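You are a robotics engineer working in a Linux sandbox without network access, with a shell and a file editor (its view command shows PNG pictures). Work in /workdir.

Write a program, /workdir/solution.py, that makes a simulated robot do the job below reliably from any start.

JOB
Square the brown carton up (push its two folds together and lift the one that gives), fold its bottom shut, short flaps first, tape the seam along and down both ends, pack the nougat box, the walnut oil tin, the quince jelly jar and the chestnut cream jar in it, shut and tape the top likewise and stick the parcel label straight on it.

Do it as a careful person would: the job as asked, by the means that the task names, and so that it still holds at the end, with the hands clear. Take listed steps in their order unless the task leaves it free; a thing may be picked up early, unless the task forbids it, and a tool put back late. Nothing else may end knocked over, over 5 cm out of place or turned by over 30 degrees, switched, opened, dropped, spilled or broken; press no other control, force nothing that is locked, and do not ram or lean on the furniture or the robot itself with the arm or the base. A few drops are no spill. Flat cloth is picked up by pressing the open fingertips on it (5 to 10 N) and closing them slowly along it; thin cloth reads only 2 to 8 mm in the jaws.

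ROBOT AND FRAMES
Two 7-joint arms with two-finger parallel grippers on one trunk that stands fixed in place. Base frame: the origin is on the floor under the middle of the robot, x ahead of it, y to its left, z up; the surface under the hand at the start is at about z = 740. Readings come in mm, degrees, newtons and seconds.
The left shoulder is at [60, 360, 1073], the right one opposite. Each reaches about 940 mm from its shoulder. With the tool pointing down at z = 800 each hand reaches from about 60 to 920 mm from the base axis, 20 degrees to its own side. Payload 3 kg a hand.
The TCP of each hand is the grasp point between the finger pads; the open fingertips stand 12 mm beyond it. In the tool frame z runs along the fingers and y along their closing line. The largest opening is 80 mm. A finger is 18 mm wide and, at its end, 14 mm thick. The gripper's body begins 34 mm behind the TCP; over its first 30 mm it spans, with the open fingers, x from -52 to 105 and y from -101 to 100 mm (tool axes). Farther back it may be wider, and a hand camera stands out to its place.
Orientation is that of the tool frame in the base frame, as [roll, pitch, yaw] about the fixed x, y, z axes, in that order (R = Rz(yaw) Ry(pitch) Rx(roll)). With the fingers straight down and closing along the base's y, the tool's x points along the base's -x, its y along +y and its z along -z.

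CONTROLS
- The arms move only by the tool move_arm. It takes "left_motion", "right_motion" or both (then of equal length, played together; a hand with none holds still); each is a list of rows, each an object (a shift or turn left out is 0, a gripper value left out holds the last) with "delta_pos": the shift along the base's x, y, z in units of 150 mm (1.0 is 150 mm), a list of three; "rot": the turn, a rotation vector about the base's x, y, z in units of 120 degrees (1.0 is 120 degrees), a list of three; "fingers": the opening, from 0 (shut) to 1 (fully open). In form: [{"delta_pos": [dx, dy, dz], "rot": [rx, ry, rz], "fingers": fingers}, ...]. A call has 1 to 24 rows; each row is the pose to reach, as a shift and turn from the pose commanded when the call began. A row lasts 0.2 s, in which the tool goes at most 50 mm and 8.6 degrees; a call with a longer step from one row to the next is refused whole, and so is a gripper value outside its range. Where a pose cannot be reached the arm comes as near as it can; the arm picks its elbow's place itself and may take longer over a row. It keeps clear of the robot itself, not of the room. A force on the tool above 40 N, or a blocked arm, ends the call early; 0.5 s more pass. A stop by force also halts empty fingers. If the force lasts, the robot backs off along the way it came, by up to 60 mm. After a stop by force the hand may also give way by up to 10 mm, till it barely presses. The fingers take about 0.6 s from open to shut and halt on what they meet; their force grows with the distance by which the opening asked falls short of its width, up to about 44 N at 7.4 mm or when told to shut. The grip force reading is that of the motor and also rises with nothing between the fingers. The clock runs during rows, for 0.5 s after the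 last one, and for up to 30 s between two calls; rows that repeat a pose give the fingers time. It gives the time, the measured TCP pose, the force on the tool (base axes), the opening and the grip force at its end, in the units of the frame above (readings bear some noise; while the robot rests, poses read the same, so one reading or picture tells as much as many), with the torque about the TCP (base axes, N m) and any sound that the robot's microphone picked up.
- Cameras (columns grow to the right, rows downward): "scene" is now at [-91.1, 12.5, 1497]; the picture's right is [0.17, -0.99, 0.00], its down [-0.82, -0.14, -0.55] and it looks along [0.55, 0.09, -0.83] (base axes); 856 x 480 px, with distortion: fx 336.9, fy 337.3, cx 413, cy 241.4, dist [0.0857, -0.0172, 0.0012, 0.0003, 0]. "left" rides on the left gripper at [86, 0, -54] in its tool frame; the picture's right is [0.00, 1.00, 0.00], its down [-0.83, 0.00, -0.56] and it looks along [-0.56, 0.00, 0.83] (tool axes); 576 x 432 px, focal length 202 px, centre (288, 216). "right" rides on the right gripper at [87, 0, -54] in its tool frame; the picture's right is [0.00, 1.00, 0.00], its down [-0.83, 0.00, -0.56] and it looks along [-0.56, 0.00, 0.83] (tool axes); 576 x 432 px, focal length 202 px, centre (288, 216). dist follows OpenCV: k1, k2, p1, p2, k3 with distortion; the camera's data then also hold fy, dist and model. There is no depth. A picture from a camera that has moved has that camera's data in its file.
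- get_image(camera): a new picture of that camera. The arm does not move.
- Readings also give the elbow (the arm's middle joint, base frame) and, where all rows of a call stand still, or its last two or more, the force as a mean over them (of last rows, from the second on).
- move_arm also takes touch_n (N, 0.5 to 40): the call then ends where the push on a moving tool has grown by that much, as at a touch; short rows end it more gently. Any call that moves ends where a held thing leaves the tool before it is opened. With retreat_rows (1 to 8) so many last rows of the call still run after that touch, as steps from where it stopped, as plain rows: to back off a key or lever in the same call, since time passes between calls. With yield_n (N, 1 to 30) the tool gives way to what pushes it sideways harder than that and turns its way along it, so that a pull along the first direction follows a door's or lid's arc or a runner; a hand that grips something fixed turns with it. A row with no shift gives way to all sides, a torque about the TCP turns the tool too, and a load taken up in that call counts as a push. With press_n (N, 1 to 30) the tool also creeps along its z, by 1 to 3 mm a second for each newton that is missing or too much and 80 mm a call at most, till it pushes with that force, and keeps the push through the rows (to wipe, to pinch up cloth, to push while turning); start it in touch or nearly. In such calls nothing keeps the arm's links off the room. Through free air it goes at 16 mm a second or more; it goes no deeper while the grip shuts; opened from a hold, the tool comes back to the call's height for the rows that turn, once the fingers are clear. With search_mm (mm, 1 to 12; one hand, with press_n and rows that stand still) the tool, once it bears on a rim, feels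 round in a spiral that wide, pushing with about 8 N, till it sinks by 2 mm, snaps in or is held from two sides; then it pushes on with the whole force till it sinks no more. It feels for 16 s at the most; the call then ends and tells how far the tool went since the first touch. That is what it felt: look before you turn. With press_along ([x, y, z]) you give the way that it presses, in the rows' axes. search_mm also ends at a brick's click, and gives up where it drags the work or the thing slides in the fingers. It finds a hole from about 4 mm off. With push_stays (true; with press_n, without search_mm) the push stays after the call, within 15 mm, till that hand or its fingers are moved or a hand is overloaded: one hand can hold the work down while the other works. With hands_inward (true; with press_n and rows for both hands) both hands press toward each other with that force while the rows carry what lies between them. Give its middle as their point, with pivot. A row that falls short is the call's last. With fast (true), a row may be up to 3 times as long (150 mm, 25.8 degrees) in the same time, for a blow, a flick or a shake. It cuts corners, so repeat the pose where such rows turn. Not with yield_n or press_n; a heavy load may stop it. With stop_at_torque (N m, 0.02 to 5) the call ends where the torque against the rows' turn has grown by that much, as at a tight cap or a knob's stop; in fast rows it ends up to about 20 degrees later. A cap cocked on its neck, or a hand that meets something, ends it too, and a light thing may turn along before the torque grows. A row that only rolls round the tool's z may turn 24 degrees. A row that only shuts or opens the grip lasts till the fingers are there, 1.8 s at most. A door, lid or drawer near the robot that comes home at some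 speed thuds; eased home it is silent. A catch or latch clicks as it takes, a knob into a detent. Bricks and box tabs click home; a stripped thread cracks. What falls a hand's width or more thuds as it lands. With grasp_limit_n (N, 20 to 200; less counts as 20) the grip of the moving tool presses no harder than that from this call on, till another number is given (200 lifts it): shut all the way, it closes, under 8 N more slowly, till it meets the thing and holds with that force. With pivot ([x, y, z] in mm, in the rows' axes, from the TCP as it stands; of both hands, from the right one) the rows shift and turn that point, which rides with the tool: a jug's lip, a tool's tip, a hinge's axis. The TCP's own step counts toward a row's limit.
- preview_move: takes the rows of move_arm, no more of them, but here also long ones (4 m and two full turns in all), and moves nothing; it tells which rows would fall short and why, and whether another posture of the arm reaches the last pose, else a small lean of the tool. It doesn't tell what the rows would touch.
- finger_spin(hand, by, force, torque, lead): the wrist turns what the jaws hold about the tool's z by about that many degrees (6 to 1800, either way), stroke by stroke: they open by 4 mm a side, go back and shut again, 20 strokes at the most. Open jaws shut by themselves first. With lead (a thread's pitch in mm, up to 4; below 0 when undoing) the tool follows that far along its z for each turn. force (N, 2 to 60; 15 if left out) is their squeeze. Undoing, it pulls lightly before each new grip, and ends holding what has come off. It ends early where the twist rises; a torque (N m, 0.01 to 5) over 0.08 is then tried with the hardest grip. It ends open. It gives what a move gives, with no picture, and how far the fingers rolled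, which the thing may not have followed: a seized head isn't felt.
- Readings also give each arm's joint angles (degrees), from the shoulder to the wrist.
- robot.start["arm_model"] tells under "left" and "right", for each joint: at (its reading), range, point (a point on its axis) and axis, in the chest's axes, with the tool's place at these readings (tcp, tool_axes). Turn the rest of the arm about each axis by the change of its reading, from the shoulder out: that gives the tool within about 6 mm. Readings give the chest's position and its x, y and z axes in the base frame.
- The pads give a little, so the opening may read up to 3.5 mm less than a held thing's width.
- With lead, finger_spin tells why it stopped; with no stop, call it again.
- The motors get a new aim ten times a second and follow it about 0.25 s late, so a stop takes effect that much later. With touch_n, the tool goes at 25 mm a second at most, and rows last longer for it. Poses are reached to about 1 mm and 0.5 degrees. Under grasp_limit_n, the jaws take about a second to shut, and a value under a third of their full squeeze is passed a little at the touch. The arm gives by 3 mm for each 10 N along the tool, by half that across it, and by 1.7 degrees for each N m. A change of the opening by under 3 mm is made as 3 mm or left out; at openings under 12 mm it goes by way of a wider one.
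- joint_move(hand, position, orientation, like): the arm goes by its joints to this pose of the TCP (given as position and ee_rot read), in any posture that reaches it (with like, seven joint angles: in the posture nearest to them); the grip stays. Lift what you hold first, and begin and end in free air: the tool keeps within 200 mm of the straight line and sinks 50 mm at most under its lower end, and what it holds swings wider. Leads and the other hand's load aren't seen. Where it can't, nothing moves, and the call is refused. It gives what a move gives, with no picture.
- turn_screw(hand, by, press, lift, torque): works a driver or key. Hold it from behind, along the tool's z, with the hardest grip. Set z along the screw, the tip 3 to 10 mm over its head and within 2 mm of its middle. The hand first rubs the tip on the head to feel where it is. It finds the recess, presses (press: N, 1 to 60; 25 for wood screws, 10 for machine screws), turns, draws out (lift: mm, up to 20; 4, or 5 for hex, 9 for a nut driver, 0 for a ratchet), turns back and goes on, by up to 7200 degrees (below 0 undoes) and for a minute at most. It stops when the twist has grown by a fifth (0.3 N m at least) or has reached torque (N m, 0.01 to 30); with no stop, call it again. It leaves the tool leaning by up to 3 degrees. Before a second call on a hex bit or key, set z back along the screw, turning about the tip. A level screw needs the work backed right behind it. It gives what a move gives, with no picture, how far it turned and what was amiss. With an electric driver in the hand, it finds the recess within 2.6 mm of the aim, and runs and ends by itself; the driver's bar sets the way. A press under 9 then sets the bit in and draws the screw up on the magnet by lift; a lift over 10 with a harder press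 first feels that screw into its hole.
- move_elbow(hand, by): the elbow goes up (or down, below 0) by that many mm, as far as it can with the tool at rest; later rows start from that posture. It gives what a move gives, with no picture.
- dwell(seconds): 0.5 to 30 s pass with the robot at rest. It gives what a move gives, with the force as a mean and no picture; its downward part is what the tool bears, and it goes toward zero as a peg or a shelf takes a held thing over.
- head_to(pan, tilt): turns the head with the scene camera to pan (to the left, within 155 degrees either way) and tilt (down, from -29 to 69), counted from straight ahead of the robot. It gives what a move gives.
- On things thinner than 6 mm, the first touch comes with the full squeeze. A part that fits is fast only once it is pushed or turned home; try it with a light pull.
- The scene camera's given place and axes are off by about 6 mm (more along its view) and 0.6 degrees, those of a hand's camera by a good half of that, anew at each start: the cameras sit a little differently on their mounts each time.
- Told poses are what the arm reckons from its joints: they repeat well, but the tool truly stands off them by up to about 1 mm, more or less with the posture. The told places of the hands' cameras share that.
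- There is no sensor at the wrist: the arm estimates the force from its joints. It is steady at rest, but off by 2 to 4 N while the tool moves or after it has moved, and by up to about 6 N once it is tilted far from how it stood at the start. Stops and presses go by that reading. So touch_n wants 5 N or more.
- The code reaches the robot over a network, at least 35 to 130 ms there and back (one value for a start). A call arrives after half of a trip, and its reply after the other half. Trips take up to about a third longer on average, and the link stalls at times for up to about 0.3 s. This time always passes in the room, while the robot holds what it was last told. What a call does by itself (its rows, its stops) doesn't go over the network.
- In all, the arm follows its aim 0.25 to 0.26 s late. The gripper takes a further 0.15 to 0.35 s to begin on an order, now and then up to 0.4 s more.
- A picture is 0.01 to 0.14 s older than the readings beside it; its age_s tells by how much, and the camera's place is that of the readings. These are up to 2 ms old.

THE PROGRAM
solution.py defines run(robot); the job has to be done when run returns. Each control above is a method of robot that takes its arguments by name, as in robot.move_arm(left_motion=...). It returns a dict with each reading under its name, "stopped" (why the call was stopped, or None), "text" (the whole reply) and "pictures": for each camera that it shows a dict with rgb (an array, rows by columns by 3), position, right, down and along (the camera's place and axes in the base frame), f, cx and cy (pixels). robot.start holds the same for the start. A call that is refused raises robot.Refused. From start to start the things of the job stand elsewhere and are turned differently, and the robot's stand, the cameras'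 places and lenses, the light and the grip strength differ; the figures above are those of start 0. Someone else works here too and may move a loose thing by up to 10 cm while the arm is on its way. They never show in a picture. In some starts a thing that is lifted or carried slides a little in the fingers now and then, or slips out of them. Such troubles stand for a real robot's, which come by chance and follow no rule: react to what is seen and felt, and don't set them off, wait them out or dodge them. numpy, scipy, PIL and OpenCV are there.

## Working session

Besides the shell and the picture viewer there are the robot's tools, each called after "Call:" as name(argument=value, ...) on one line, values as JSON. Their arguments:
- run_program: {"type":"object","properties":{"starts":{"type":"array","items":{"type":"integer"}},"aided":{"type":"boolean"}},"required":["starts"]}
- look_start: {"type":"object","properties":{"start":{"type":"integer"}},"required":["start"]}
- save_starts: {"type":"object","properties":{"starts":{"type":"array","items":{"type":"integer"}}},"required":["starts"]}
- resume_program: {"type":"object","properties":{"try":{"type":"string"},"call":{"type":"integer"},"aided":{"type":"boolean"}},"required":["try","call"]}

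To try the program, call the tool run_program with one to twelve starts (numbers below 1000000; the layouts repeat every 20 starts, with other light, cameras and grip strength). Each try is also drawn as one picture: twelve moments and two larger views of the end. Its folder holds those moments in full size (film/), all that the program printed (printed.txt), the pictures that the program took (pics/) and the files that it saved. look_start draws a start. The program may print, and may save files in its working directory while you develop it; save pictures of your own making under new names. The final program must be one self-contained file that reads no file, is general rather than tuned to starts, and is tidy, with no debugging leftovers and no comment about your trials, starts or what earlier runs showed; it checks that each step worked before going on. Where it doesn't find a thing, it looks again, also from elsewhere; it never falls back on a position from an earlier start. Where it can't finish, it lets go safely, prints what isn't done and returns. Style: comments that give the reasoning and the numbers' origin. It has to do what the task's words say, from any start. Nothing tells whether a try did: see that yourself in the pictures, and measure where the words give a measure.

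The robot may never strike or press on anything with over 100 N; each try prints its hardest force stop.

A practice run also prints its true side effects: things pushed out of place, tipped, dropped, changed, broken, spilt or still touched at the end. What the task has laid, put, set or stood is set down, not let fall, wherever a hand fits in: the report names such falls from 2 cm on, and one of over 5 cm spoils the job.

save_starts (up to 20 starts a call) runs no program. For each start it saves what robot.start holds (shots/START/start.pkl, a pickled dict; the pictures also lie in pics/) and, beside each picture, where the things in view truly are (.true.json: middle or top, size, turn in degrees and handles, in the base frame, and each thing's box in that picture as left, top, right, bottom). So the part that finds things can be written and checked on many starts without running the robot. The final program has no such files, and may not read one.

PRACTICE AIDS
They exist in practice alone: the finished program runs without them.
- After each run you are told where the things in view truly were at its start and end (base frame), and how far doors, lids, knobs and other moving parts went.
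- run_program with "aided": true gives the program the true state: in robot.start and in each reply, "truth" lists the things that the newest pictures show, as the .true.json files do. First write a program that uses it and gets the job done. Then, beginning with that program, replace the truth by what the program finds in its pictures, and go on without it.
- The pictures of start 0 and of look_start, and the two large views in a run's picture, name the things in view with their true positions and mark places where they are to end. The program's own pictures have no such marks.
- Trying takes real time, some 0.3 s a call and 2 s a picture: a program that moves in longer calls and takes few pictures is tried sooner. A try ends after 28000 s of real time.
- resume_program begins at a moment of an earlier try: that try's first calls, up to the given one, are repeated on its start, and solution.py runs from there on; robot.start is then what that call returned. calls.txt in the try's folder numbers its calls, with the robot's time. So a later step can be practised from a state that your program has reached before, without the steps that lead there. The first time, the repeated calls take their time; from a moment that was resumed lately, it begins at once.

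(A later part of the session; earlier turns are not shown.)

```bash
cd /workdir; sed -n 480,800p src/d_job.py
```

```text
    def drag(self, carton):
        """Two spread fingertips press the lying carton flat and take it to the station; it turns late, when clear."""
        rig, goal = self.rig, carton.but(foot=self.station - Y * HALF_SHORT, yaw=-90, skew=2)
        self.expected = [goal, goal.but(skew=20, foot=goal.foot + Y * 5)]
        flat = level(carton.wall('front')[0]) + carton.u * HALF_SHORT
        press = [place(flat + carton.u * 150 * (cosd(a) - 1) + Z * (13 + 150 * sind(a)), leaning(-carton.v))
                 for a in np.linspace(max(carton.skew, 2), 2, 6)]
        way = [place(flat + s * (goal.foot - flat) + Z * 18, leaning(-heading(carton.yaw + 90 + s * s * (
            goal.yaw - carton.yaw)))) for s in np.linspace(0, 1, 7)]
        rig.prepare(fingers=80, right=press + way)
        rig.move(right=shifted(press[0], Z * 30))
        rig.move(right=press, step=8)
        down = rig.feel('right', -Z, 9, 18) or 18
        rig.move(right=[shifted(pose, -Z * down) for pose in way[1:]], step=10, swing=3)
        rig.slide('right', Z * 30 + Y * 3, step=5)
        rig.slide('right', Z * 40 + Y * 15, step=10)

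    # --------------------------------------------------------------------------------------------- squaring up

    def square_up(self):
        """Opens the lying carton and stands it on its top flaps."""
        def go_on(carton):
            astray = distance(level(carton.wall('front')[0]), self.station) > 25 or abs(carton.yaw + 90) > 6
            if astray and carton.skew < 8 and self.attempt < 3:
                return self.drag(carton)
            try:
                if carton.skew > 65:
                    return self.roll(carton)
                return self.prise(carton) if carton.skew < 8 else self.crank(carton)
            except Cramped:
                self.choose_station()
                return self.drag(carton)

        self.achieve('square the carton up', lambda c: not c.lying, go_on, tries=12)

    @staticmethod
    def left_stop(carton, angle, push):
        """The left fingers' side against the left fold. As the wall there rises they lean away, and then climb it."""
        lean, up = np.interp(angle, [30, 60, 85], [0, 27, 42]), np.interp(angle, [60, 85], [0, 30])
        fold = level(carton.wall('front')[0] - carton.u * HALF_LONG)
        return place(fold + carton.u * (push + up * cosd(angle)) + Z * (1 + 18 * sind(lean) + up * sind(angle)),
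                     leaning(-carton.u, -carton.u, lean), EDGE)

    def prise(self, carton):
        """Pushes the folds together and lifts the right one along its arc, which leaves the carton ajar."""
        rig, u = self.rig, carton.u
        self.expected = [carton.but(skew=19, foot=carton.foot - u * 4)]
        hinge = carton.wall('front')[0] + u * HALF_LONG

        def poses(angles, push=None):
            ways = {'left': [], 'right': []}
            for a in angles:                                # 11 mm too far is 30 N, which starts the right fold
                k = push or np.interp(a, [6, 10, 14, 20, 30, 45], [11 + self.attempt / 2, 8, 5, 3, 1, 0])
                fold = hinge + 150 * (u * cosd(a) + Z * sind(a)) + CARD * (u * sind(a) - Z * cosd(a))
                ways['left'].append(self.left_stop(carton, min(a, 52), k))
                ways['right'].append(place(fold - u * k, leaning(u, u, -3), (-9, 0, np.interp(a, [2, 6], [8.5, 6]))))
            return ways

        beside, arc = poses([2], -15), poses([2, 6, 10, 14, 20, 30, 40, 50, 58])
        rig.prepare(fingers=0, **{hand: beside[hand] + arc[hand] for hand in HANDS})
        rig.move(**{hand: shifted(beside[hand][0], Z * 40) for hand in HANDS})
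        rig.move(step=12, **beside)
        rig.move(step=3, **poses([2]))
        note('  pushed', rig.force('left').round(), rig.force('right').round())
        rig.move(step=4, swing=3, **arc)
        tr(rig, 'top')
        rig.move(step=6, swing=3, **poses([50, 40, 30, 20, 12], -1))     # eased back, or it would jump
        rig.move(step=15, left=shifted(rig.aim['left'], Z * 30 - u * 10), right=shifted(rig.aim['right'], Z * 30 + u * 20))

    def crank(self, carton):
        """Takes the raised fold between the open fingers and swings it well past upright, as it springs back."""
        rig, u = self.rig, carton.u
        front = carton.wall('front')[0]
        self.expected = [carton.but(skew=a, foot=front + u * HALF_SHORT * cosd(a)) for a in (77, 45, 13)]

        def notch(a, gap=None):
            """One finger lies outside the fold, the other so far above the upper wall (below 0 it presses)."""
            gap = np.interp(a, [72, 88, 100, 130], [1, -5.5, -5, -2.5]) if gap is None else gap
            lean = np.interp(a, [10, 30, 110, 150], [20, 25, 25, 10])
            out, up = 150 * cosd(a), 150 * sind(a)
            z = up + CARD + gap - 45 * sind(lean)
            corners = [(out + CARD * sind(a), up - CARD * cosd(a)), (out, up + CARD)]
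            touches = [x - (height - z) * sind(lean) / cosd(lean) for x, height in corners if height > z]
            if a > 30 and z < corners[0][1]:
                touches.append(out + ((z - up) * cosd(a) + CARD) / sind(a))
            R = leaning(-carton.v, u, lean)
            return place(front + u * (HALF_LONG + max(touches)) + Z * z, R, (0, 22.5 * np.sign(R[:, 1] @ u), 12))

        first = max(10, min(carton.skew - 3, 60))
        rise, over = np.r_[first, np.arange(first + 3, 92, 4), 92], [notch(a) for a in np.linspace(94, 131, 15)]
        right, left = [notch(a) for a in rise], [self.left_stop(carton, max(a, 60), -1 - 2.5 * (a > 70)) for a in rise]
        start = shifted(right[0], u * 4)
        rig.prepare(fingers=0, right=[start] + right + over, left=left[:1] + left + left[-1:] * 15)
        rig.grip('right', 45)
        rig.move(left=shifted(left[0], Z * 40 - u * 12), right=shifted(start, Z * 50))
        rig.move(left=shifted(left[0], -u * 12), right=start, step=6)
        rig.move(left=left[0], step=4)
        rig.move(left=left, right=right, step=4, swing=3)
        tr(rig, 'at 92')
        rig.slide('left', -u * 10, step=1.5)                # past upright the right finger alone pins the carton down
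        tr(rig, 'free')
        rig.slide('left', Z * 60 - u * 15)
        rig.rise('left')
        rig.move(right=over, step=4)
        tr(rig, 'at 131')
        rig.move(right=[notch(a, -3.5) for a in np.linspace(129, 80, 22)], step=5)
        rig.move(right=[notch(80, 4)] + [notch(a, 4) for a in range(78, 65, -2)], step=1.5)
        rig.slide('right', u * 20 + Z * 80, step=8)

    # -------------------------------------------------------------------------------------------------- folding

    def fold(self):
        """Shuts the upper flaps, short ones first. Left alone, they spring back to about 55 and 40 degrees."""
        def long_ones_in(c):
            return min(c.flap('front'), c.flap('back')) > 25

        self.achieve('fold the short flaps', lambda c: long_ones_in(c) or min(c.flap('left'), c.flap('right')) > 42,
                     self.fold_short)
        self.achieve('fold the long flaps', long_ones_in, self.fold_long)

    def fold_short(self, carton):
        """The fingertips press on a flap's free edge and take it along its arc, past level."""
        rig, R = self.rig, leaning(-carton.v, carton.v, 20)
        self.expected = [carton.but(skew=90, flaps=np.where([0, 1, 0, 1], 56, carton.flaps))]
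        arcs = [[place(carton.on_flap(side, a, 76) - 3 * carton.wall(side)[2], R, EDGE)
                 for a in np.linspace(carton.flap(side), 110, 23)] for side in ('right', 'left') if carton.flap(side) < 48]
        high = carton.middle[2] + 210
        rig.park('left')
        rig.prepare(fingers=0, right=sum(arcs, []))
        for arc in arcs:
            rig.move(right=[at_height(arc[0], high), shifted(arc[0], Z * 20)])
            rig.move(right=shifted(arc[0], Z * 6), step=5)
            down = (rig.feel('right', -Z, 5, 13) or 9) - 6
            note('  edge', down)
            arc = [shifted(pose, -Z * down * max(0, 1 - k / 8)) for k, pose in enumerate(arc)]
            rig.move(right=arc[1:], step=4)
            rig.move(right=arc[:9:-1] + [at_height(arc[10], high)], step=12)
            tr(rig, 'short')

    def fold_long(self, carton):
        """The open right hand holds both short flaps down till the front flap covers them; then the back one."""
        rig, u, v = self.rig, carton.u, carton.v
        self.expected = [carton.but(flaps=[42, 86, 42, 86])]
        R = leaning(-v, v, 20)
        rolled = turn(v, -14) @ R                           # one short flap after the other, so that they don't meet

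        def on_left_flap(angle):
            return place(carton.on_flap('left', angle, 76, 0) + Z * CARD * sind(angle) + v * 2 - u * 9, rolled,
                         (-9, 54 * np.sign(rolled[:, 1] @ -u), 12))

        def sweep(side, end, aside):
            """Fingers that lean out over a corner wedge the flap's edge inward, then press it down."""
            out = carton.wall(side)[2]
            R = leaning(unit(out + u * end), unit(out + u * end), 33)
            spot = tip(R, 0, -out - 2 * Z)
            way = [place(carton.on_flap(side, a, 74) + u * end * 88, R, spot * (0, 1, 1))
                   for a in np.linspace(min(carton.flap(side), 30) - 5, 45, 8)]
            way += [place(carton.on_flap(side, a, np.interp(a, [55, 90], [67, 60])) + u * end * 88, R, spot)
                    for a in (55, 65, 75, 85, 90)]
            return [shifted(way[0], u * end * aside + Z * 60), shifted(way[0], Z * 20 + out * 10)] + way + [
                shifted(way[-1], -Z * 2)]

        hold = [on_left_flap(a) for a in (54, 62, 70)] + [place(carton.middle + v * 2 + Z * 50.5, R, EDGE)]
        front, back = sweep('front', -1, 200), sweep('back', 1, 50)
        rig.park('left')
        rig.prepare(fingers=80, right=hold)
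        rig.move(right=shifted(hold[0], Z * 25))
        rig.move(right=hold, step=5, swing=3)
        tr(rig, 'held')
        rig.prepare(fingers=0, left=front[:11])
        rig.move(left=front[:2])
        rig.move(left=front[2:11], step=5)
        rig.slide('right', Z * 100 + v * 30, step=15)
        rig.move(left=front[11:], step=4)
        rig.slide('right', u * 150 + Z * 50)
        rig.prepare(fingers=0, right=back)
        rig.move(right=back[:2])
        rig.move(right=back[2:], step=5)
        tr(rig, 'shut')
        rig.move(left=front[:8:-1], right=back[:8:-1], step=8)
        rig.move(left=[shifted(front[9], Z * 40), front[0]], right=[shifted(back[9], Z * 40), back[0]])

    # --------------------------------------------------------------------------------------------------- taping

    def shift(self, carton, foot, yaw):
        """One stroke that turns the standing carton between the open hands towards a yaw.

        Before and after, they push it towards a place, across the walls that they touch. The left hand is at ease
        on walls that face between 70 and 160 degrees, so a half turn takes three strokes.
        """
        rig, wanted = self.rig, yaw - carton.yaw
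        facing = [(wrap(carton.yaw + 90 * k), half) for k, half in enumerate((113.5, 78.5) * 2)]
        by, normal, half = max(((np.clip(a + wanted, 70, 160) - a, a, half) for a, half in facing if 62 < a < 168),
                               key=lambda stroke: stroke[0] * np.sign(wanted))
        normals = np.array([heading(normal), heading(normal + by)])
        before, after = normals * np.linalg.solve(normals @ normals.T + 0.02 * np.eye(2),
                                                  normals @ (foot - carton.foot))[:, None]
        turns = round((carton.yaw + by + 60) / 180)         # the walls are named anew as the back comes to the front
        self.expected = [carton.but(foot=carton.foot + before + after, yaw=carton.yaw + by - 180 * turns,
                                    flaps=np.roll(carton.flaps, 2 * turns))]
        note('  stroke', carton.foot, carton.yaw, by, normal)

        def stroke(start, camera):
            def at(share, gap, moved):
                out = heading(start + by * share)
                R = leaning(out * camera, out, 10)
                return place(carton.top - Z * 32 + moved + out * (half + gap), R, tip(R, 0, -out))

            return ([at(0, 20, Z * 80), at(0, 20, 0), at(0, -1.5, 0)] + [at(s, -1.5, before) for s in np.linspace(0, 1, 7)]
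                    + [at(1, gap, before + after + Z * up) for gap, up in ((-1.5, 0), (14, 0), (14, 80))])

        # Once the top is shut, the right hand's camera may also stand in over it.
        options = [{'left': stroke(normal, 1), 'right': stroke(normal + 180, camera)}
                   for camera in ((-1, 1) if carton.shut_above else (1,))]
        ways, = self.best((ways,) for ways in options if rig.room(ways['right'], hand_points(80)) > 3)
        rig.prepare(fingers=80, **ways)
        for first, last, step in ((0, 1, 45), (1, 2, 12), (2, 3, 4), (3, 4, 10), (4, 7, 10), (7, 10, 10), (10, 11, 10), (11, 13, 20)):
            rig.move(step=step, swing=4, **{hand: poses[first:last] for hand, poses in ways.items()})
            tr(rig, 'shift %d' % last)

    @staticmethod
    def roller_at(carton, grip, out, up, tilt=35):
        """The hand that holds the roller so far right of the seam's middle and above it, the gun tilted back."""
        axes = turn(carton.v, tilt) @ np.column_stack([-Z, carton.u, -carton.v])
        return compose(place(carton.top + carton.u * out + Z * up, axes, ROLLER), grip)

    def taping_ways(self, carton, stand):
        """Ways from a grip on the gun to the carton's end, as low as things allow, and on along the strip."""
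        pick, load = on_gun(stand, WORK_GRIP), load_points(KINDS[GUN].body, WORK_GRIP)
        strip = [self.roller_at(carton, WORK_GRIP, *spot) for spot in (
            (190, 0), (150, -TAB), (126, -TAB), (126, 12), (110, 12, 15), (-25, 12, 15), (-5, 112, 25), (180, 70), (190, 0))]
        for lift in (40, 120, 250) * int(self.rig.room(strip, load, GUN) > 0):
            for lead in swings(shifted(pick, Z * lift), strip[0]):
                if self.rig.room(lead, load, GUN, [carton.block(), TABLE_TOP]) > 5:
                    yield 'right', 60, [pick] + lead + strip[1:] + lead[1::-1] + [pick]

    def tape(self):
        """Two strips that overlap in the middle; each runs up an end wall and along the seam."""
        # The right arm, so near its own shoulder, needs the seam turned a little to the left.
        also = [self.gun_home] if self.carton.shut_below else []
        x = self.carton.foot[0]
        foot = self.free_place(vec(x, np.interp(x, [380, 460], [-100, -170])), CIRCLE, FOOTING * 0.9, also=also)
        foot = self.carton.foot if foot is None else foot
        self.rig.park('left')
        _, yaw, self.gun_stand, _ = self.best(
            ('right', yaw, stand, way) for stand in chain([self.gun_stand], self.gun_stands()) for yaw in (-60, -50, -70, -40)
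            for _, _, way in self.taping_ways(self.carton.but(foot=(x, foot[1]), yaw=yaw), stand))
        note('tape at', foot, yaw, self.gun_stand)
        if not self.gun_at(self.gun_stand, 50):
            self.move_gun([self.gun_stand])

        def go_on(carton):
            eyes, top, u, v = self.eyes, carton.top, carton.u, carton.v
            if strips and not eyes.taped(eyes.views, top - u * 45, top - u * 105, v):
                return self.shift(carton, foot, yaw - 180)
            if abs(carton.yaw - yaw) > 6:
                return self.shift(carton, foot, yaw)
            self.lay_strip(carton)
            edge = top + u * (HALF_LONG + CARD)
            near, far = eyes.glance('right', edge + u * 60 + Z * 95, u), eyes.overview(carton.foot)
            beside = near + [view for view in far if view.name == 'right']            # only these see the end wall
            if eyes.taped(near + far, top, edge - u * 8, v) and eyes.taped(beside, edge - Z * 8, edge - Z * 42, v):
                strips.append(carton)
                self.carton = carton.but(shut_above=True)

        strips = []
        self.achieve('tape the seam', lambda c: len(strips) == 2, go_on, tries=11)

    def hold_shut(self, carton):
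        """The open left hand presses both long flaps down at the left end, one after the other."""
        rig, u, v = self.rig, carton.u, carton.v
        R, spot = leaning(u, -u, 25), carton.top - u * 80
        rolled = turn(u, 14) @ R
        way = [place(spot + v * (78 - 76 * sind(a) + CARD * cosd(a)) + Z * (76 * cosd(a) + up), rolled,
                     (-9, 40 * np.sign(rolled[:, 1] @ v), 12)) for a, up in ((28, 21), (28, -16), (46, -12))]
        way += [place(spot + Z * 25, R, EDGE), place(spot, R, EDGE)]
        rig.prepare(fingers=80, left=way)
        rig.move(left=way[0])
        rig.move(left=way[1:], step=5, swing=3)
        rig.slide('left', -Z * 7, step=2)                   # the arm gives: this is about 12 N
        tr(rig, 'hold')

    def lay_strip(self, carton):
        rig, u = self.rig, carton.u
        if GUN in self.eyes.lost:
            raise Cramped('the tape gun is not at hand')
        self.expected = [carton.but(shut_above=True)]
        rig.park('right')
        self.hold_shut(carton)

        def look():
            """The gun may slide or swing in the fingers; it is steered by where it is now."""
            nonlocal grip
            grip = slipped(grip, self.eyes.gun_in_hand(grip) - lying)
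            self.pick = compose(compose(way[0], inverse(WORK_GRIP)), grip)
            gun_truth(rig, grip)

        def at(*spot):
            return self.roller_at(carton, grip, *spot)

        with self.gun_mishaps():
            way = self.take(GUN, lambda gun: self.best(self.taping_ways(carton, (gun.foot, gun.yaw))))[2]
            grip, lying = WORK_GRIP, self.eyes.gun_in_hand(WORK_GRIP)
            rig.move(right=way[1], step=8)
            rig.move(right=way[2:4], step=20, swing=6)
            look()
            # Tape is laid wherever the roller presses with 4 N or more, so both faces are found by touch.
            rig.move(right=at(150, -TAB), step=20)
            rig.move(right=at(132, -TAB), step=5)
            wall = 132 - (rig.feel('right', -u, 5, 17) or 13) - 1
            note('  wall', wall)
            rig.move(right=at(wall, -4), step=4)
            rig.move(right=[at(132, -2), at(130, 20), at(108, 20, 15)], step=6)
            look()
            rig.move(right=at(108, 20, 15), step=6)
            top = 20 - (rig.feel('right', -Z, 6, 17) or 13)
            note('  top', top)
            rig.move(right=at(-25, top, 15), step=5)
            rig.move(right=at(-5, 112, 25), step=15)        # the tape parts as the gun is lifted
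            look()
            rig.move(right=way[-5:-1], step=20, swing=6)
```

```bash
cd /workdir; sed -n 800,1061p src/d_job.py; cat src/e_run.py
```

```text
            rig.move(right=way[-5:-1], step=20, swing=6)
            self.set_gun_down(self.pick)
            self.pick = None
            rig.slide('left', Z * 25, step=8)
            rig.rise('left')

    # --------------------------------------------------------------------------------------------- turning over

    def turn_over(self):
        def go_on(carton):
            if not carton.lying and (abs(carton.yaw + 90) > 8 or abs(carton.foot[1] - self.station[1]) > 15):
                self.shift(carton, self.station, -90)
            else:
                self.roll(carton)

        self.choose_station()
        self.achieve('turn the carton over', lambda c: c.shut_below and not c.lying, go_on, tries=7)

    @staticmethod
    def rolling_way(carton, after, hand, ahead):
        """A finger's back presses on an end wall; at 48 degrees the hand's body clears the carton.

        It presses off the middle, to keep the hand off the table. The carton that is still open leans to the right,
        so it is taken near the top, and higher on the right: the squeeze then holds it square.
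        """
        u, side = carton.u, 1 if hand == 'right' else -1
        leans = carton.lying and not carton.shut_below
        up = 42 if leans else 25 * carton.lying
        contact = Z * (up + 3 * side * leans) - carton.v * 34
        square = carton.but(skew=90, foot=carton.foot + u * up * cosd(carton.skew) * leans)
        sag = Z * (HALF_SHORT + up) * (1 - sind(carton.skew)) * leans
        was, will = square.middle[2] - TABLE, after.middle[2] - TABLE + 2 * carton.lying

        def at(angle, squeeze, lift):
            R = turn(u, ahead - angle) @ leaning(-carton.v, u * side, 48)
            middle = square.foot + (after.foot - square.foot) * angle / 90 + Z * (
                was * cosd(angle) + will * sind(angle) + lift)
            return place(middle + turn(u, -angle) @ contact + u * side * (113.5 - squeeze), R, tip(R, 80, -u * side))

        return ([shifted(at(0, gap, 0), -sag) for gap in (-25, -3)] + [at(0, 5, 0)]
                + [at(a, 5, 5) for a in range(0, 91, 10)] + [at(90, 5, 0), at(90, -20, 0)])

    def roll(self, carton):
        """Squeezes the end walls between both hands and rolls the top away by a quarter turn, on to the station."""
        rig = self.rig
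        after = carton.but(foot=self.station, lying=not carton.lying, shut_below=carton.shut_below or not carton.lying,
                           shut_above=False, flaps=[0] * 4)
        self.expected = [after]
        ways = {}
        for hand, aheads in (('left', (45, 35, 25, 55)), ('right', (30, 20, 40, 50))):
            options = [(hand, ahead, self.rolling_way(carton, after, hand, ahead)) for ahead in aheads]
            ways[hand] = self.best((option for option in options if rig.room(option[2], hand_points(80)) > 3), 6)[2]
        rig.prepare(fingers=80, **ways)
        for first, last, step in ((0, 1, 45), (1, 2, 8), (2, 4, 2), (4, 13, 12), (13, 14, 3), (14, 15, 6)):
            rig.move(step=step, swing=5, **{hand: poses[first:last] for hand, poses in ways.items()})
            tr(rig, 'roll %d' % last)

    # -------------------------------------------------------------------------------------------------- packing

    def set_long_flaps(self, low, high, outward):
        """Brings the long flaps between two angles. They spring back by 20 degrees, or by half of a wide bend."""
        def wrong(carton):
            return [side for side in ('back', 'front') if not low < carton.flap(side) < high]

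        def plan(carton, sides, hand, lean):
            """The other hand's hold on a short flap, and this hand's ways along the long ones."""
            end, ways = carton.u * (1 if hand == 'right' else -1), []
            for side in sides:
                out, angle = carton.wall(side)[2], carton.flap(side)
                R = turn(carton.u, 12 * (side == 'back')) @ leaning(end, end, 15)         # away from the leaflet
                if angle >= high:                           # the fingertips push on its inner face
                    way = [place(carton.on_flap(side, a, 64, 0) + end * 50 + Z * 2, R, tip(R, 0, out - Z))
                           for a in np.linspace(angle + 16, outward, 12)]
                else:                                       # the fingers' back pushes on its free edge
                    way = [place(carton.on_flap(side, a) + end * 50 - Z * 14, R, tip(R, 0, -out - Z))
                           for a in np.linspace(angle, 8, 8)]
                    way.insert(0, shifted(way[0], out * 14))
                ways.append([at_height(way[0], 955)] + way)                      # just over the flaps
            hinge, R = carton.middle - end * 111.7 + Z * 47, leaning(-carton.v, -carton.v, lean)
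            tilt = turn(np.cross(end, Z), 15 + 4 * self.attempt)          # outward, to keep the wrists apart
            hold = [(hinge + Z * 66, R), (hinge + tilt @ Z * 66, tilt @ R)]
            whole = [shifted(ways[0][0], end * 170)] * 2 + sum(ways, [])
            return hand, hold, ways, {hand: whole, HANDS[hand == 'left']: hold + hold[1:] * (len(whole) - 2)}

        def bend(carton):
            rig = self.rig
            rig.park(*HANDS)
            plans = [plan(carton, wrong(carton)[:count], hand, lean) for count in range(len(wrong(carton)), 0, -1)
                     for hand, lean in (('right', 20), ('left', 0), ('right', 0), ('left', -15))]
            hand, hold, ways, both = self.best((p for p in plans if rig.room(p[-1][p[0]], hand_points(0)) > 3), 9)
            holder, aside = HANDS[hand == 'left'], both[hand][0]
            bent = np.isin(SIDES, wrong(carton)[:len(ways)])
            self.expected = [carton.but(flaps=np.where(bent, outward / 2 + 1, carton.flaps))]
            rig.prepare(fingers=0, **both)
            rig.grip(holder, 30)
            rig.move(**{holder: shifted(hold[0], Z * 40)})
            rig.move(step=10, **{holder: hold[0]})
            rig.grip(holder, 0)
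            down = Z * (rig.feel(holder, -Z, 13, 12, stride=2) or 12)     # pressed down, the carton stays in place
            rig.move(swing=3, **{holder: shifted(hold[1], -down)})
            rig.move(**{hand: aside})
            for way in ways:
                rig.move(**{hand: way[0]})
                rig.move(step=15, **{hand: way[1]})
                rig.move(step=8, **{hand: way[2:]})
                tr(rig, 'bent')
                rig.move(step=15, **{hand: way[-2::-1]})
            rig.move(**{hand: aside})
            rig.move(step=2, swing=3, **{holder: [shifted(hold[0], -down), hold[0]]})
            rig.grip(holder, 30)

        self.achieve('bend the long flaps', lambda c: not wrong(c), bend, tries=5)

    def pack(self):
        self.set_long_flaps(-90, -35, outward=-95)          # spread, so that the hand's body gets down to the rim
        for name in GOODS:
            self.achieve(f'pack the {name}', lambda c: name not in self.things, lambda c: self.stow(c, name), tries=6)
        self.set_long_flaps(-32, 1, outward=-30)            # long flaps that lean in would jam the short ones

    def stowing_ways(self, name, thing):
        """Ways (hand, opening, poses) from a grip on a good to its place; it enters nearer the carton's middle."""
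        carton, packing = self.carton, PACKING[name]
        axes = turn(Z, carton.yaw)
        camera = axes @ packing.camera
        for far_round, hand, (opening, grip) in product((0, 1), HANDS, self.grips(name, thing, packing, camera)[:6]):
            end = (carton.foot + axes @ packing.slot + camera * packing.offset + Z * (grip[0][2] - TABLE),
                   leaning(camera, -camera, packing.lean))
            entry = shifted(end, -axes @ unit(level(packing.slot, 0)) * (2 if name == TIN else 7))
            way = swings(at_height(grip, 1000), at_height(entry, 1000))[far_round]
            if self.rig.room(way, hand_points(opening)) > 10:
                yield hand, opening, [grip] + way + [shifted(entry, Z * 110), shifted(entry, Z * 20), end]

    def fell_in(self, carton, name):
        """True if a good has slipped from the fingers over the carton, and does not lie anywhere round it."""
        walls, eyes = carton.but(shut_above=True).block(), self.eyes
        return (name in eyes.lost and walls.distance(self.things[name].foot) < 40
                and not eyes.spot(name, eyes.views, carton.foot, 300, CLEARLY, [walls]))

    def stow(self, carton, name):
        """Packs a good; if it is hemmed in, toppled or too far off for that, it is first stood in a better place."""
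        if not self.fell_in(carton, name):
            for good in GOODS[GOODS.index(name):]:
                self.eyes.find(good, self.eyes.views)
            self.rig.park(*HANDS)
            try:
                self.carry(name, lambda thing: self.best(self.stowing_ways(name, thing), least=4 * (self.attempt < 2)))
            except Cramped:
                return self.set_aside(name, carton.foot - carton.u * 280, carton.block().points(25))
        del self.things[name]
        good_truth(self.rig, carton, name)

    # ------------------------------------------------------------------------------------------------ labelling

    def label(self):
        rig, eyes = self.rig, self.eyes

        def labelled(carton):
            shape = {'paper': [box((-45, 45), (-30, 30), carton.top[2] - TABLE + vec(0, 0.5))]}
            foot, yaw, score = search(eyes.views, shape, carton.foot, 90, carton.yaw + np.arange(-30, 31, 3))
            note('  label', turn(Z, -carton.yaw) @ (foot - carton.foot), yaw - carton.yaw, round(score, 2))
            return score > 0.4

        def go_on(carton):
            feeder = self.things[FEEDER]
            drawn = bool(pinch) and search(eyes.views, {'paper': [LABEL]}, feeder.foot, 10, [feeder.yaw])[2] < 0.4
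            rig.park('right')
            if not drawn:                                   # else it still clings to the finger
                feeder = eyes.find(FEEDER, eyes.glance('left', level(feeder.foot - X * 70, 940), -X) or eyes.views)
            try:
                pinches = [pinch] if drawn else product((0, -25, -38, 25), (1, -1))
                pinch[:], middle, ways = self.best(self.labelling_ways(carton, feeder, pinches), 8,
                                                   least=6 if self.attempt < 2 else 0)
            except Cramped:                                 # the carton stands too near the feeder
                foot = self.free_place(carton.foot - Y * 110, CIRCLE, FOOTING * 0.9)
                return self.shift(carton, carton.foot if foot is None else foot, -85)
            note('  option', pinch)
            rig.grip('left', 0 if drawn else 50)
            rig.grip('right', 14)
            rig.prepare(but=FEEDER, **ways)
            if not drawn:
                self.draw_label(ways['left'])
            return self.lay_label(carton, middle, ways)

        pinch = []
        self.achieve('stick the label on', labelled, go_on, tries=7)

    @staticmethod
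    def dabbing(carton, point):
        """The right fingertips on a point of the carton's top, with the wrist out of the left hand's way."""
        return place(point, leaning(carton.u, carton.u, 29), (9, 0, 12))

    def labelling_ways(self, carton, feeder, pinches):
        """Both hands' ways from the feeder to the middle of a long flap, where the leaflet shows the label.

        A pinch says how far askew the left hand comes in the label's plane, and on which side its camera is.
        """
        def holding(point, forward, slope):
            R = frame(forward * cosd(slope) - Z * sind(slope), np.cross(forward, Z) * camera)
            return place(point, R @ turn(Y, askew * camera))

        u, into = carton.u, heading(feeder.yaw + 90)
        for (askew, camera), side in product(pinches, (-37, 37)):
            end = feeder.foot + into * (LABEL_END + 16 - abs(askew) / 15) + Z * (LABEL_HEIGHT + 6)
            middle = carton.top + carton.v * side
            draw = [holding(end + into * along + Z * up, into, 35)
                    for along, up in ((-50, 10), (0, 0), (-90, 36), (-90, 150))]
            lay = [holding(middle + u * (along - abs(askew) / 4) + Z * up, u, 48) for along, up in (
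                (-8, 120), (-8, 66), (-8, 52), (-12, 46), (-16, 40), (-43, 40), (-63, 45), (-125, 80), (-125, 160))]
            right = [self.dabbing(carton, middle + by) for by in [u * 150 + Z * 100] * 9 + [u * 33] * 5 + [u * -36]]
            if (self.rig.room([shifted(draw[0], Z * 200)] + draw, hand_points(50), FEEDER, [carton.block()]) > 6
                    and self.rig.room(lay, hand_points(16)) > 3):
                yield (askew, camera), middle, {'left': draw + lay + draw[-1:] * 2, 'right': right}

    def draw_label(self, way):
        """The left hand pinches the label's free end and draws it off the feeder."""
        rig = self.rig
        rig.move(left=way[0])
        rig.move(left=way[1], step=8, wary=True)
        rig.grip('left', 0)
        label_truth(rig, 'pinched')
        rig.move(left=way[2], step=5)

    def lay_label(self, carton, middle, ways):
        """The left hand lets the label's far end down on the carton, and the right one presses it on from there."""
        rig, way = self.rig, ways['left']

        def dab(along):
            rig.move(right=self.dabbing(carton, middle + carton.u * along + Z * 20))
            rig.slide('right', -Z * 16, step=6)
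            rig.feel('right', -Z, 8, 12)

        rig.move(left=way[3:5], right=ways['right'][3:5], step=22)
        label_truth(rig, 'drawn')
        rig.move(left=way[5], step=12)
        rig.move(left=way[6:9], step=4)
        label_truth(rig, 'laid')
        dab(33)                                             # now that it sticks there, it peels off the lower finger
        rig.grip('left', 16)
        rig.move(left=way[9:11], step=4)
        rig.move(left=way[11:13], step=15)
        rig.move(left=way[13])
        for along in (12, -12, -36):
            rig.slide('right', Z * 20, step=10)
            dab(along)
        rig.slide('right', Z * 40, step=10)
        label_truth(rig, 'dabbed')

    def tidy_up(self):
        """Lets go of everything, returns the gun to where it lay, and clears the hands."""
        self.back_off()
        try:
            if self.gun_home:
                self.move_gun([(self.gun_home.foot, self.gun_home.yaw)])
        except Trouble as trouble:
            print(f'Not done: put the tape gun back ({trouble}).')
        self.back_off()

    def steps(self):
        return [('find everything and make room', self.survey), ('square the carton up', self.square_up),
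                ('fold the bottom', self.fold), ('tape the bottom', self.tape), ('turn the carton over', self.turn_over),
                ('pack the goods', self.pack), ('fold the top', self.fold), ('tape the top', self.tape),
                ('stick the label on', self.label)]


def run(robot):
    job = Job(robot)
    steps = job.steps()
    try:
        while steps:
            steps[0][1]()
            del steps[0]
    except Trouble as trouble:
        print(f'Stopped: {trouble}. Not done: ' + '; '.join(what for what, _ in steps) + '.')
    finally:
        job.tidy_up()
```

```bash
cd /workdir; cat src/c_things.py
```

```text
# ------------------------------------------------------------------------------------------------------ things
# Sizes are in mm, as measured on the things themselves. Heights count from the table.

CARD, FLAP = 3.5, 75.5           # the card's thickness and a flap's length
HALF_LONG, HALF_SHORT = 110, 75  # half the carton's inside
SIDES = ('front', 'right', 'back', 'left')                  # the walls as the robot sees them; front and back are long


class Carton:
    """The carton as last seen: u runs along its seam to the right, v across it away from the robot.

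    It lies on a long wall, its upper flaps towards the robot, or stands on its lower flaps, open or shut. skew is
    the angle between its walls (2 when flat); flaps are the upper flaps' angles, from 0 (upright) inward.
    """

    def __init__(self, foot, yaw, lying, shut_below=False, shut_above=False, skew=90, flaps=(0, 0, 0, 0)):
        self.foot, self.yaw, self.lying, self.skew = level(foot), yaw, lying, skew
        self.shut_below, self.shut_above, self.flaps = shut_below, shut_above, vec(*[90] * 4 if shut_above else flaps)
        self.u, self.v = heading(yaw), heading(yaw + 90)
        self.axes = np.column_stack([self.u, Z, -self.v] if lying else [self.u, self.v, Z])
        self.middle = self.foot + Z * (CARD + HALF_SHORT * sind(skew) if lying else 52.3 if shut_below else 126)
        self.top = self.middle + Z * (51 + CARD)            # the middle of the seam, once shut

    def but(self, **changes):
        names = ('foot', 'yaw', 'lying', 'shut_below', 'shut_above', 'skew', 'flaps')
        return Carton(**{**{name: getattr(self, name) for name in names}, **changes})

    def wall(self, side):
        """The middle of a wall's inner face, the way along it, its outward normal, half its length and height."""
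        k, across = SIDES.index(side), self.axes @ heading(self.skew)
        sign = 1 if k < 2 else -1
        if k % 2:
            return (self.middle + sign * HALF_LONG * self.u, across, sign * np.cross(across, self.axes[:, 2]),
                    HALF_SHORT, 47)                         # a short flap shuts under the long ones
        return self.middle - sign * HALF_SHORT * across, self.u, -sign * self.axes[:, 1], HALF_LONG, 51

    def flap(self, side):
        return self.flaps[SIDES.index(side)]

    def on_flap(self, side, angle, length=FLAP, depth=CARD):
        """A point on the middle line of an upper flap, so far from its hinge and outside its inner face."""
        middle, _, out, _, height = self.wall(side)
        return middle + self.axes[:, 2] * (height + length * cosd(angle) + depth * sind(angle)) + out * (
            depth * cosd(angle) - length * sind(angle))

    def block(self):
        """The box that it fills."""
        points = np.vstack(self.shape()['card'])
        return Block((points.max(0) + points.min(0)) / 2, np.ptp(points, axis=0)).put(self.foot, self.yaw)

    def parts(self):
        parts, up = [], self.axes[:, 2]
        for side, upper in zip(SIDES, self.flaps):
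            middle, along, out, half, height = self.wall(side)
            parts.append(middle + box((-half, half), (0, CARD), (-height, height)) @ np.array([along, out, up]))
            for end, angle in ((up, upper), (-up, 90 * self.shut_below)):
                axes = np.array([along, out * cosd(angle) + end * sind(angle), end * cosd(angle) - out * sind(angle)])
                parts.append(middle + end * height + box((CARD - half, half - CARD), (0, CARD), (0, FLAP)) @ axes)
        return parts

    def shape(self):
        """Its looks in its own axes."""
        return {'card': [part - Z * TABLE for part in self.but(foot=(0, 0), yaw=0).parts()]}


# A kind of thing: the box that it fills, the yaws that it may have, and its looks.
Kind = namedtuple('Kind', 'body yaws shape')
LEAFLET, FEEDER, GUN = 'leaflet', 'label feeder', 'tape gun'
GOODS = NOUGAT, TIN, QUINCE, CHESTNUT = 'nougat box', 'walnut oil tin', 'quince jelly jar', 'chestnut cream jar'
LABEL_END, LABEL_HEIGHT = -71, 75                           # the label's free end on the feeder
LABEL = box((-30, 30), (LABEL_END, LABEL_END + 90), (LABEL_HEIGHT - 0.3, LABEL_HEIGHT))
HUB = drum(37, 10, 36, (53, 54))                            # the tape gun's red hub
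KINDS = {
    LEAFLET: Kind(Block((0, 33, 103), (422, 120, 305), turn(X, -31)), range(-120, -59, 3),
                  {'paper': [np.vstack([box((-211, 211), [-96], [3]), box((211, -211), [59], [265])])]}),
    FEEDER: Kind(Block((0, 0, 37.5), (120, 143, 75)), range(-135, -44, 5),
                 {'paper': [LABEL], 'dark': [box((-60, 60), (-47, 71), (0, 74))]}),
    GUN: Kind(Block((0, 0, 29), (307, 125, 58)), range(-180, 180, 6),
              {'red': [box((-151, -22), (-28, -7), (12, 41)), HUB]}),
    NOUGAT: Kind(Block((0, 0, 17), (85, 45, 34)), range(0, 180, 6),
                 {'paper': [box((-42.5, 42.5), (-22.5, 22.5), (32, 34))]}),
    TIN: Kind(Block((0, 0, 33.5), (52, 36, 67)), range(0, 360, 12),      # its top and three sides: one has a label
              {'green': list(box((-25, 25), (-17, 17), (0, 56))[[[1, 5, 7, 3], [0, 1, 3, 2], [4, 6, 7, 5], [2, 3, 7, 6]]])}),
    QUINCE: Kind(Block((0, 0, 31), (48, 48, 62)), [0], {'red lid': [drum(0, 0, 22.7, (49, 62))]}),
    CHESTNUT: Kind(Block((0, 0, 31), (48, 48, 62)), [0], {'yellow': [drum(0, 0, 22, (50, 62))]}),
}


def tumbled(name, R, height, shape):
    """A thing turned by R about its middle, which is then at that height; shape gives its looks before the turn."""
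    body = KINDS[name].body
    shape = {colour: [(part - body.centre) @ R.T + Z * height for part in parts] for colour, parts in shape.items()}
    return Kind(Block(Z * height, 2 * body.half, R), range(-180, 180, 6), shape)


# A thing that has slipped from the hand may come to rest in another stance than the usual one, which is the first.
# The gun may lie upturned, or stand on edge: on its tail and its roll, or on its tail and its roller.
STANCES = {name: [kind] for name, kind in KINDS.items()}
STANCES[GUN] += [tumbled(GUN, R, height, {'red': [box((-151, end), (-28, -7), (12, 41))],
                                          'tape': [drum(37, 10, 53, (6, 54))]})
                 for R, height, end in ((turn(X, 180), 29, -40), (turn(Y, -21) @ turn(X, -90), 50, -30),
                                        (turn(Y, -6.5) @ turn(X, 90), 45, -30))]
for jar in (QUINCE, CHESTNUT):                              # a jar may lie on its side
    (colour, lid), = KINDS[jar].shape.items()
    STANCES[jar].append(tumbled(jar, turn(Y, 93), 26, {colour: lid, 'warm': lid + [drum(0, 0, 23, (3, 39))]}))
CLEARLY = 0.42                   # things in plain view fit better than this, and look-alikes worse
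CAMERAS = ('scene',) + HANDS


def outline(shape, numbers):
    """A shape's first colour, which has the sharpest edges, for a thing at [x, y, yaw]."""
    colour = next(iter(shape))
    return {colour: put(shape[colour], numbers, numbers[2])}


def slipped(grip, numbers):
    """A grip on the gun (the hand's pose in the gun's axes) after a slide along it and up, and a swing."""
    return grip[0] + vec(numbers[0], 0, numbers[1]), turn(Y, numbers[2]) @ grip[1]


def camera_of(picture):
    return vec(*picture['position']), np.column_stack([picture[axis] for axis in ('right', 'down', 'along')])


class Eyes:
    """Finds things and keeps the rig's list of them up to date."""

    def __init__(self, rig):
        self.rig, self.things, self.table, self.views = rig, rig.things, None, []
        self.lost = set()                                   # things that may lie anywhere and any way up
        self.errors, self.table_tones, self.mounts = {name: np.zeros(6) for name in CAMERAS}, {}, {}
        for hand in HANDS:                                  # so that a hand sees in the same frame as it moves
            (p, R), (position, axes) = rig.pose(hand), camera_of(rig.reply['pictures'][hand])
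            self.mounts[hand] = R.T @ (position - p), R.T @ axes

    def view(self, name):
        rig = self.rig
        rig.call('dwell', seconds=0.5)                      # a picture is up to 0.14 s old: the arm must have settled
        picture = rig.robot.get_image(camera=name)['pictures'][name]
        told = camera_of(picture)
        if name in HANDS:
            p, R = rig.aim[name] = rig.pose(name)
            told = p + R @ self.mounts[name][0], R @ self.mounts[name][1]
        view = View(name, picture, told, self.errors[name])
        for hand in HANDS:
            if hand == name:                                # the fingers begin at row 268, the body at row 365
                gap = max(0, int(0.85 * rig.width(hand)) - 8)
                view.clear[365:] = view.clear[268:, :288 - gap] = view.clear[268:, 288 + gap:] = 0
                continue
            centres, radii = rig.arms[hand].balls(rig.joints(hand))
            view.hide([centre + box(*[(-r, r)] * 3) * 0.9 for centre, r in zip(centres[0], radii)])
            view.hide([rig.arms[hand].points[0] + box((-90, 90), (-80, 80), (-330, 0))])
        if name not in self.table_tones:
            self.table_tones[name] = view.table_tone()
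        view.tones -= np.float32(self.table_tones[name])
        return view

    def glance(self, hand, point, camera):
        """A view with the fingers down over a point and the camera on the given side; none if there is no way."""
        pose = self.rig.arms[hand].within((point, leaning(camera)), 770)
        if self.rig.room([at_height(pose, CLEAR), pose], hand_points(80)) < 15 or not self.rig.ease(**{hand: [pose]}):
            return []
        self.rig.prepare(fingers=80, **{hand: [pose]})
        self.rig.move(**{hand: pose})
        return [self.view(hand)]

    def overview(self, point, spread=300):
        """Views from the head and from a hand on either side of a point."""
        rig = self.rig
        for hand in HANDS:
            with suppress(Trouble):
                rig.rise(hand)
        leftward = point[1] > np.mean([rig.aim[hand][0][1] for hand in HANDS])
        for hand in HANDS if leftward else HANDS[::-1]:     # the leading hand makes room for the other
            spot = vec(max(point[0] - 70, 400), point[1] + (spread if hand == 'left' else -spread), CLEAR)
            with suppress(Trouble):
                rig.prepare(**{hand: [rig.arms[hand].within((spot, leaning(-X)))]})
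        self.views = [self.view(name) for name in CAMERAS]
        return self.views

    def spot(self, name, views, near=None, reach=130, sure=0.3, also=()):
        """Looks for a thing in these views, near a place or all over the table; True if it is there."""
        others = [thing for other, thing in self.things.items() if other != name] + list(also)

        def allowed(points):
            feet = points * (1, 1, 0) + Z * (TABLE + 5)
            return (self.table.distance(feet) < 0) & np.all([thing.distance(feet) > 10 for thing in others], 0)

        def fit(stance):
            kind, around = STANCES[name][stance], near
            if near is None:                                # this is rough, as the outline changes across the table
                around = search(views, kind.shape, self.table.foot, self.table.half[:2], kind.yaws, allowed)[0]
            foot, yaw, score = search(views, kind.shape, around, reach, kind.yaws, allowed)
            numbers, found = adjust(views, lambda n: outline(kind.shape, n), [*foot[:2], yaw], [10, 10, 6])
            note('  check' if also else '  spot', name, numbers, round(score, 2), round(found, 2), *versus(self, name, numbers), *[stance] * (name in self.lost))
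            return score * (found > sure - 0.1), kind.body.put(numbers, numbers[2], stance)

        score, thing = max(map(fit, range(len(STANCES[name]) if name in self.lost else 1)), key=lambda pair: pair[0])
        if score > sure:
            self.things[name] = thing
        return score > sure

    def find(self, name, views):
        """Finds a thing in these views, else in others from all along the table."""
        last = self.things.get(name, self.table).foot
        if name in self.things and name not in self.lost and self.spot(name, views, last):
            return self.things[name]
        places = sorted((vec(self.table.foot[0] - 150, y, TABLE) for y in (150, -150, -450)),
                        key=lambda place: distance(place, last))
        looks = []
        for views in chain([views], (self.overview(place, 200) for place in places)):
            if self.spot(name, views, sure=CLEARLY):
                return self.things[name]
            looks.append(views)
        if any(self.spot(name, views, sure=sure) for sure in (0.36, 0.3) for views in looks):
            return self.things[name]                        # it is partly hidden; a closer look precedes any grip
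        raise Trouble(f'the {name} is nowhere to be seen')

    def fit_carton(self, views, guesses, reach, yaws):
        """The carton that explains the views best, starting from these guesses, and how much of it was found."""
        fits = [(search(views, guess.shape(), guess.foot, reach, guess.yaw + yaws), guess) for guess in guesses]
        (foot, yaw, score), carton = max(fits, key=lambda fit: fit[0][2])
        carton, expected = carton.but(foot=foot, yaw=yaw), carton.flaps

        def carton_at(n):
            return carton.but(foot=n, yaw=n[2], skew=n[3], flaps=n[4:])

        def merit(k, angle):                                # a flap that hides in the outline stays as expected
            parts = carton.but(flaps=np.where(np.arange(4) == k, angle, carton.flaps)).parts()
            return sum(view.agreement('card', parts) for view in views) - 2.5 * abs(angle - expected[k])

        for flap_doubt in (2, 6):
            numbers, found = adjust(views, lambda n: {'card': carton_at(n).parts()},
                                    [*carton.foot[:2], carton.yaw, carton.skew, *carton.flaps],
                                    [10, 10, 4, 4] + [flap_doubt] * 4)
            carton = carton_at(numbers)
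            for k in range(4 * (flap_doubt == 2 and not carton.lying and not carton.shut_above)):
                carton.flaps[k] = max([carton.flaps[k], *range(-90, 91, 6)], key=lambda angle: merit(k, angle))
        note('  carton', numbers, round(score, 2), round(found, 2), *versus(self, 'carton', carton))
        return carton, min(score, found)

    def carton(self, *guesses):
        """The carton as it stands now; the guesses say how it may stand."""
        for spread, reach, swing in ((300, 130, 20), (220, 300, 44), (380, 300, 44)):
            views = self.overview(guesses[0].foot, spread)
            carton, quality = self.fit_carton(views, guesses, reach, np.arange(-swing, swing + 1, 4))
            if quality > 0.5:
                for name in KINDS:                          # someone may have moved them
                    if name in self.things:
                        self.spot(name, views, self.things[name].foot, sure=CLEARLY, also=[carton.block()])
                return carton
        raise Trouble('the carton does not look as it should')

    def gun_in_hand(self, grip):
        """How far the gun has slid (along it, up) and swung in the right hand's grip, from its hub's outline."""
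        view, hand = self.view('right'), self.rig.aim['right']

        def hub(numbers):
            p, R = compose(hand, inverse(slipped(grip, numbers)))
            return {'red': [HUB @ R.T + p]}

        numbers, found = adjust([view], hub, [0, 0, 0], [4, 1, 6], reaches=(40, 24, 12, 6, 4))
        note('  hub', numbers, round(found, 2))
        if found < 0.18:
            raise Trouble('the tape gun does not sit in the hand as it should')
        return numbers

    @staticmethod
    def taped(views, start, end, across):
        """True if tape shows along a line on the carton: it is much less blue than the card beside it."""
        points = np.linspace(start, end, 15)[:, None] + np.outer((-50, -9, 9, 50), across)
        seen = np.zeros(len(points), bool)
        for view in views:
            pixels = view.project(points)
            blue = view.sample(view.tones[..., 1], pixels)
            less = blue[:, [0, 3]].mean(1) - blue[:, 1:3].mean(1)
            seen |= (less > 0.18) & (view.sample(view.clear, pixels).min(1) > 0.99)
            note('    tape', view.name, np.round(np.percentile(less, [0, 20, 50, 100]) * 100), view.sample(view.clear, pixels).min(1).mean().round(1))
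        return seen.mean() > 0.75

    def survey(self):
        """Finds everything and learns from that how the cameras sit on their mounts; gives the flat carton."""
        self.rig.park(*HANDS)
        self.rig.call('head_to', pan=-12, tilt=52)          # at the middle of the arms' common reach
        views = [self.view(name) for name in CAMERAS]
        middle = search(views, {'table': [box((-360, 360), (-700, 700), (-1, 0))]}, vec(700, -200), 300, [0])[0]
        self.table = Block((0, 0, 0), (720, 1400, 2000)).put(middle, 0)
        self.things['oddments'] = Block((250, -535, 60), (110, 170, 120)).put(middle, 0)  # in the far right corner
        guess = Carton(middle - X * 180, -90, lying=True, skew=2)
        flat, quality = self.fit_carton(views, [guess], 300, np.arange(-44, 45, 4))
        flat = flat if quality > 0.5 else self.carton(guess)
        for name in KINDS:
            self.find(name, views)
        # Views with the wrist turned three ways, far and near, tell a shift of a camera from a turn.
        marks = [FEEDER, NOUGAT, GUN]
        feeder, nougat, gun = (self.things[name].foot for name in marks)
        for hand, far, near in (('right', flat.foot, [gun]), ('left', (flat.foot + feeder) / 2, [feeder, nougat])):
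            self.rig.park(HANDS[hand == 'left'])
            for camera in (-X, Y, -Y):
                views += self.glance(hand, level(far, 1000), camera)
            for point in near:
                views += self.glance(hand, level(point, 900), -X)
        shapes = [flat.but(skew=2, flaps=[0] * 4).shape()] + [KINDS[name].shape for name in marks]

        def scene(n):
            parts = {}
            for shape, numbers in zip(shapes, n[18:].reshape(-1, 3)):
                for colour, more in outline(shape, numbers).items():
                    parts[colour] = parts.get(colour, []) + more
            return parts

        places = [(*thing.foot[:2], thing.yaw) for thing in [flat] + [self.things[name] for name in marks]]
        doubts = np.repeat([7, 0.6, 3.5, 0.35, 3.5, 0.35], 3)             # the mounts' stated errors
        numbers, found = adjust(views, scene, np.r_[np.zeros(18), np.ravel(places)], np.r_[doubts, [15, 15, 4] * 4],
                                lambda n, view: n[6 * CAMERAS.index(view.name):][:6], (14, 10, 6, 4, 3, 3))
        note('calibrated', numbers[:18], round(found, 2))
        for name, error in zip(CAMERAS, numbers[:18].reshape(3, 6)):
            self.errors[name][:] = error
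        for name in KINDS:                                  # anew, as an arm may have hidden a good at first
            self.spot(name, views, None if name in GOODS else self.things[name].foot, 60)
        return Carton(numbers[18:], numbers[20], lying=True, skew=2)
```

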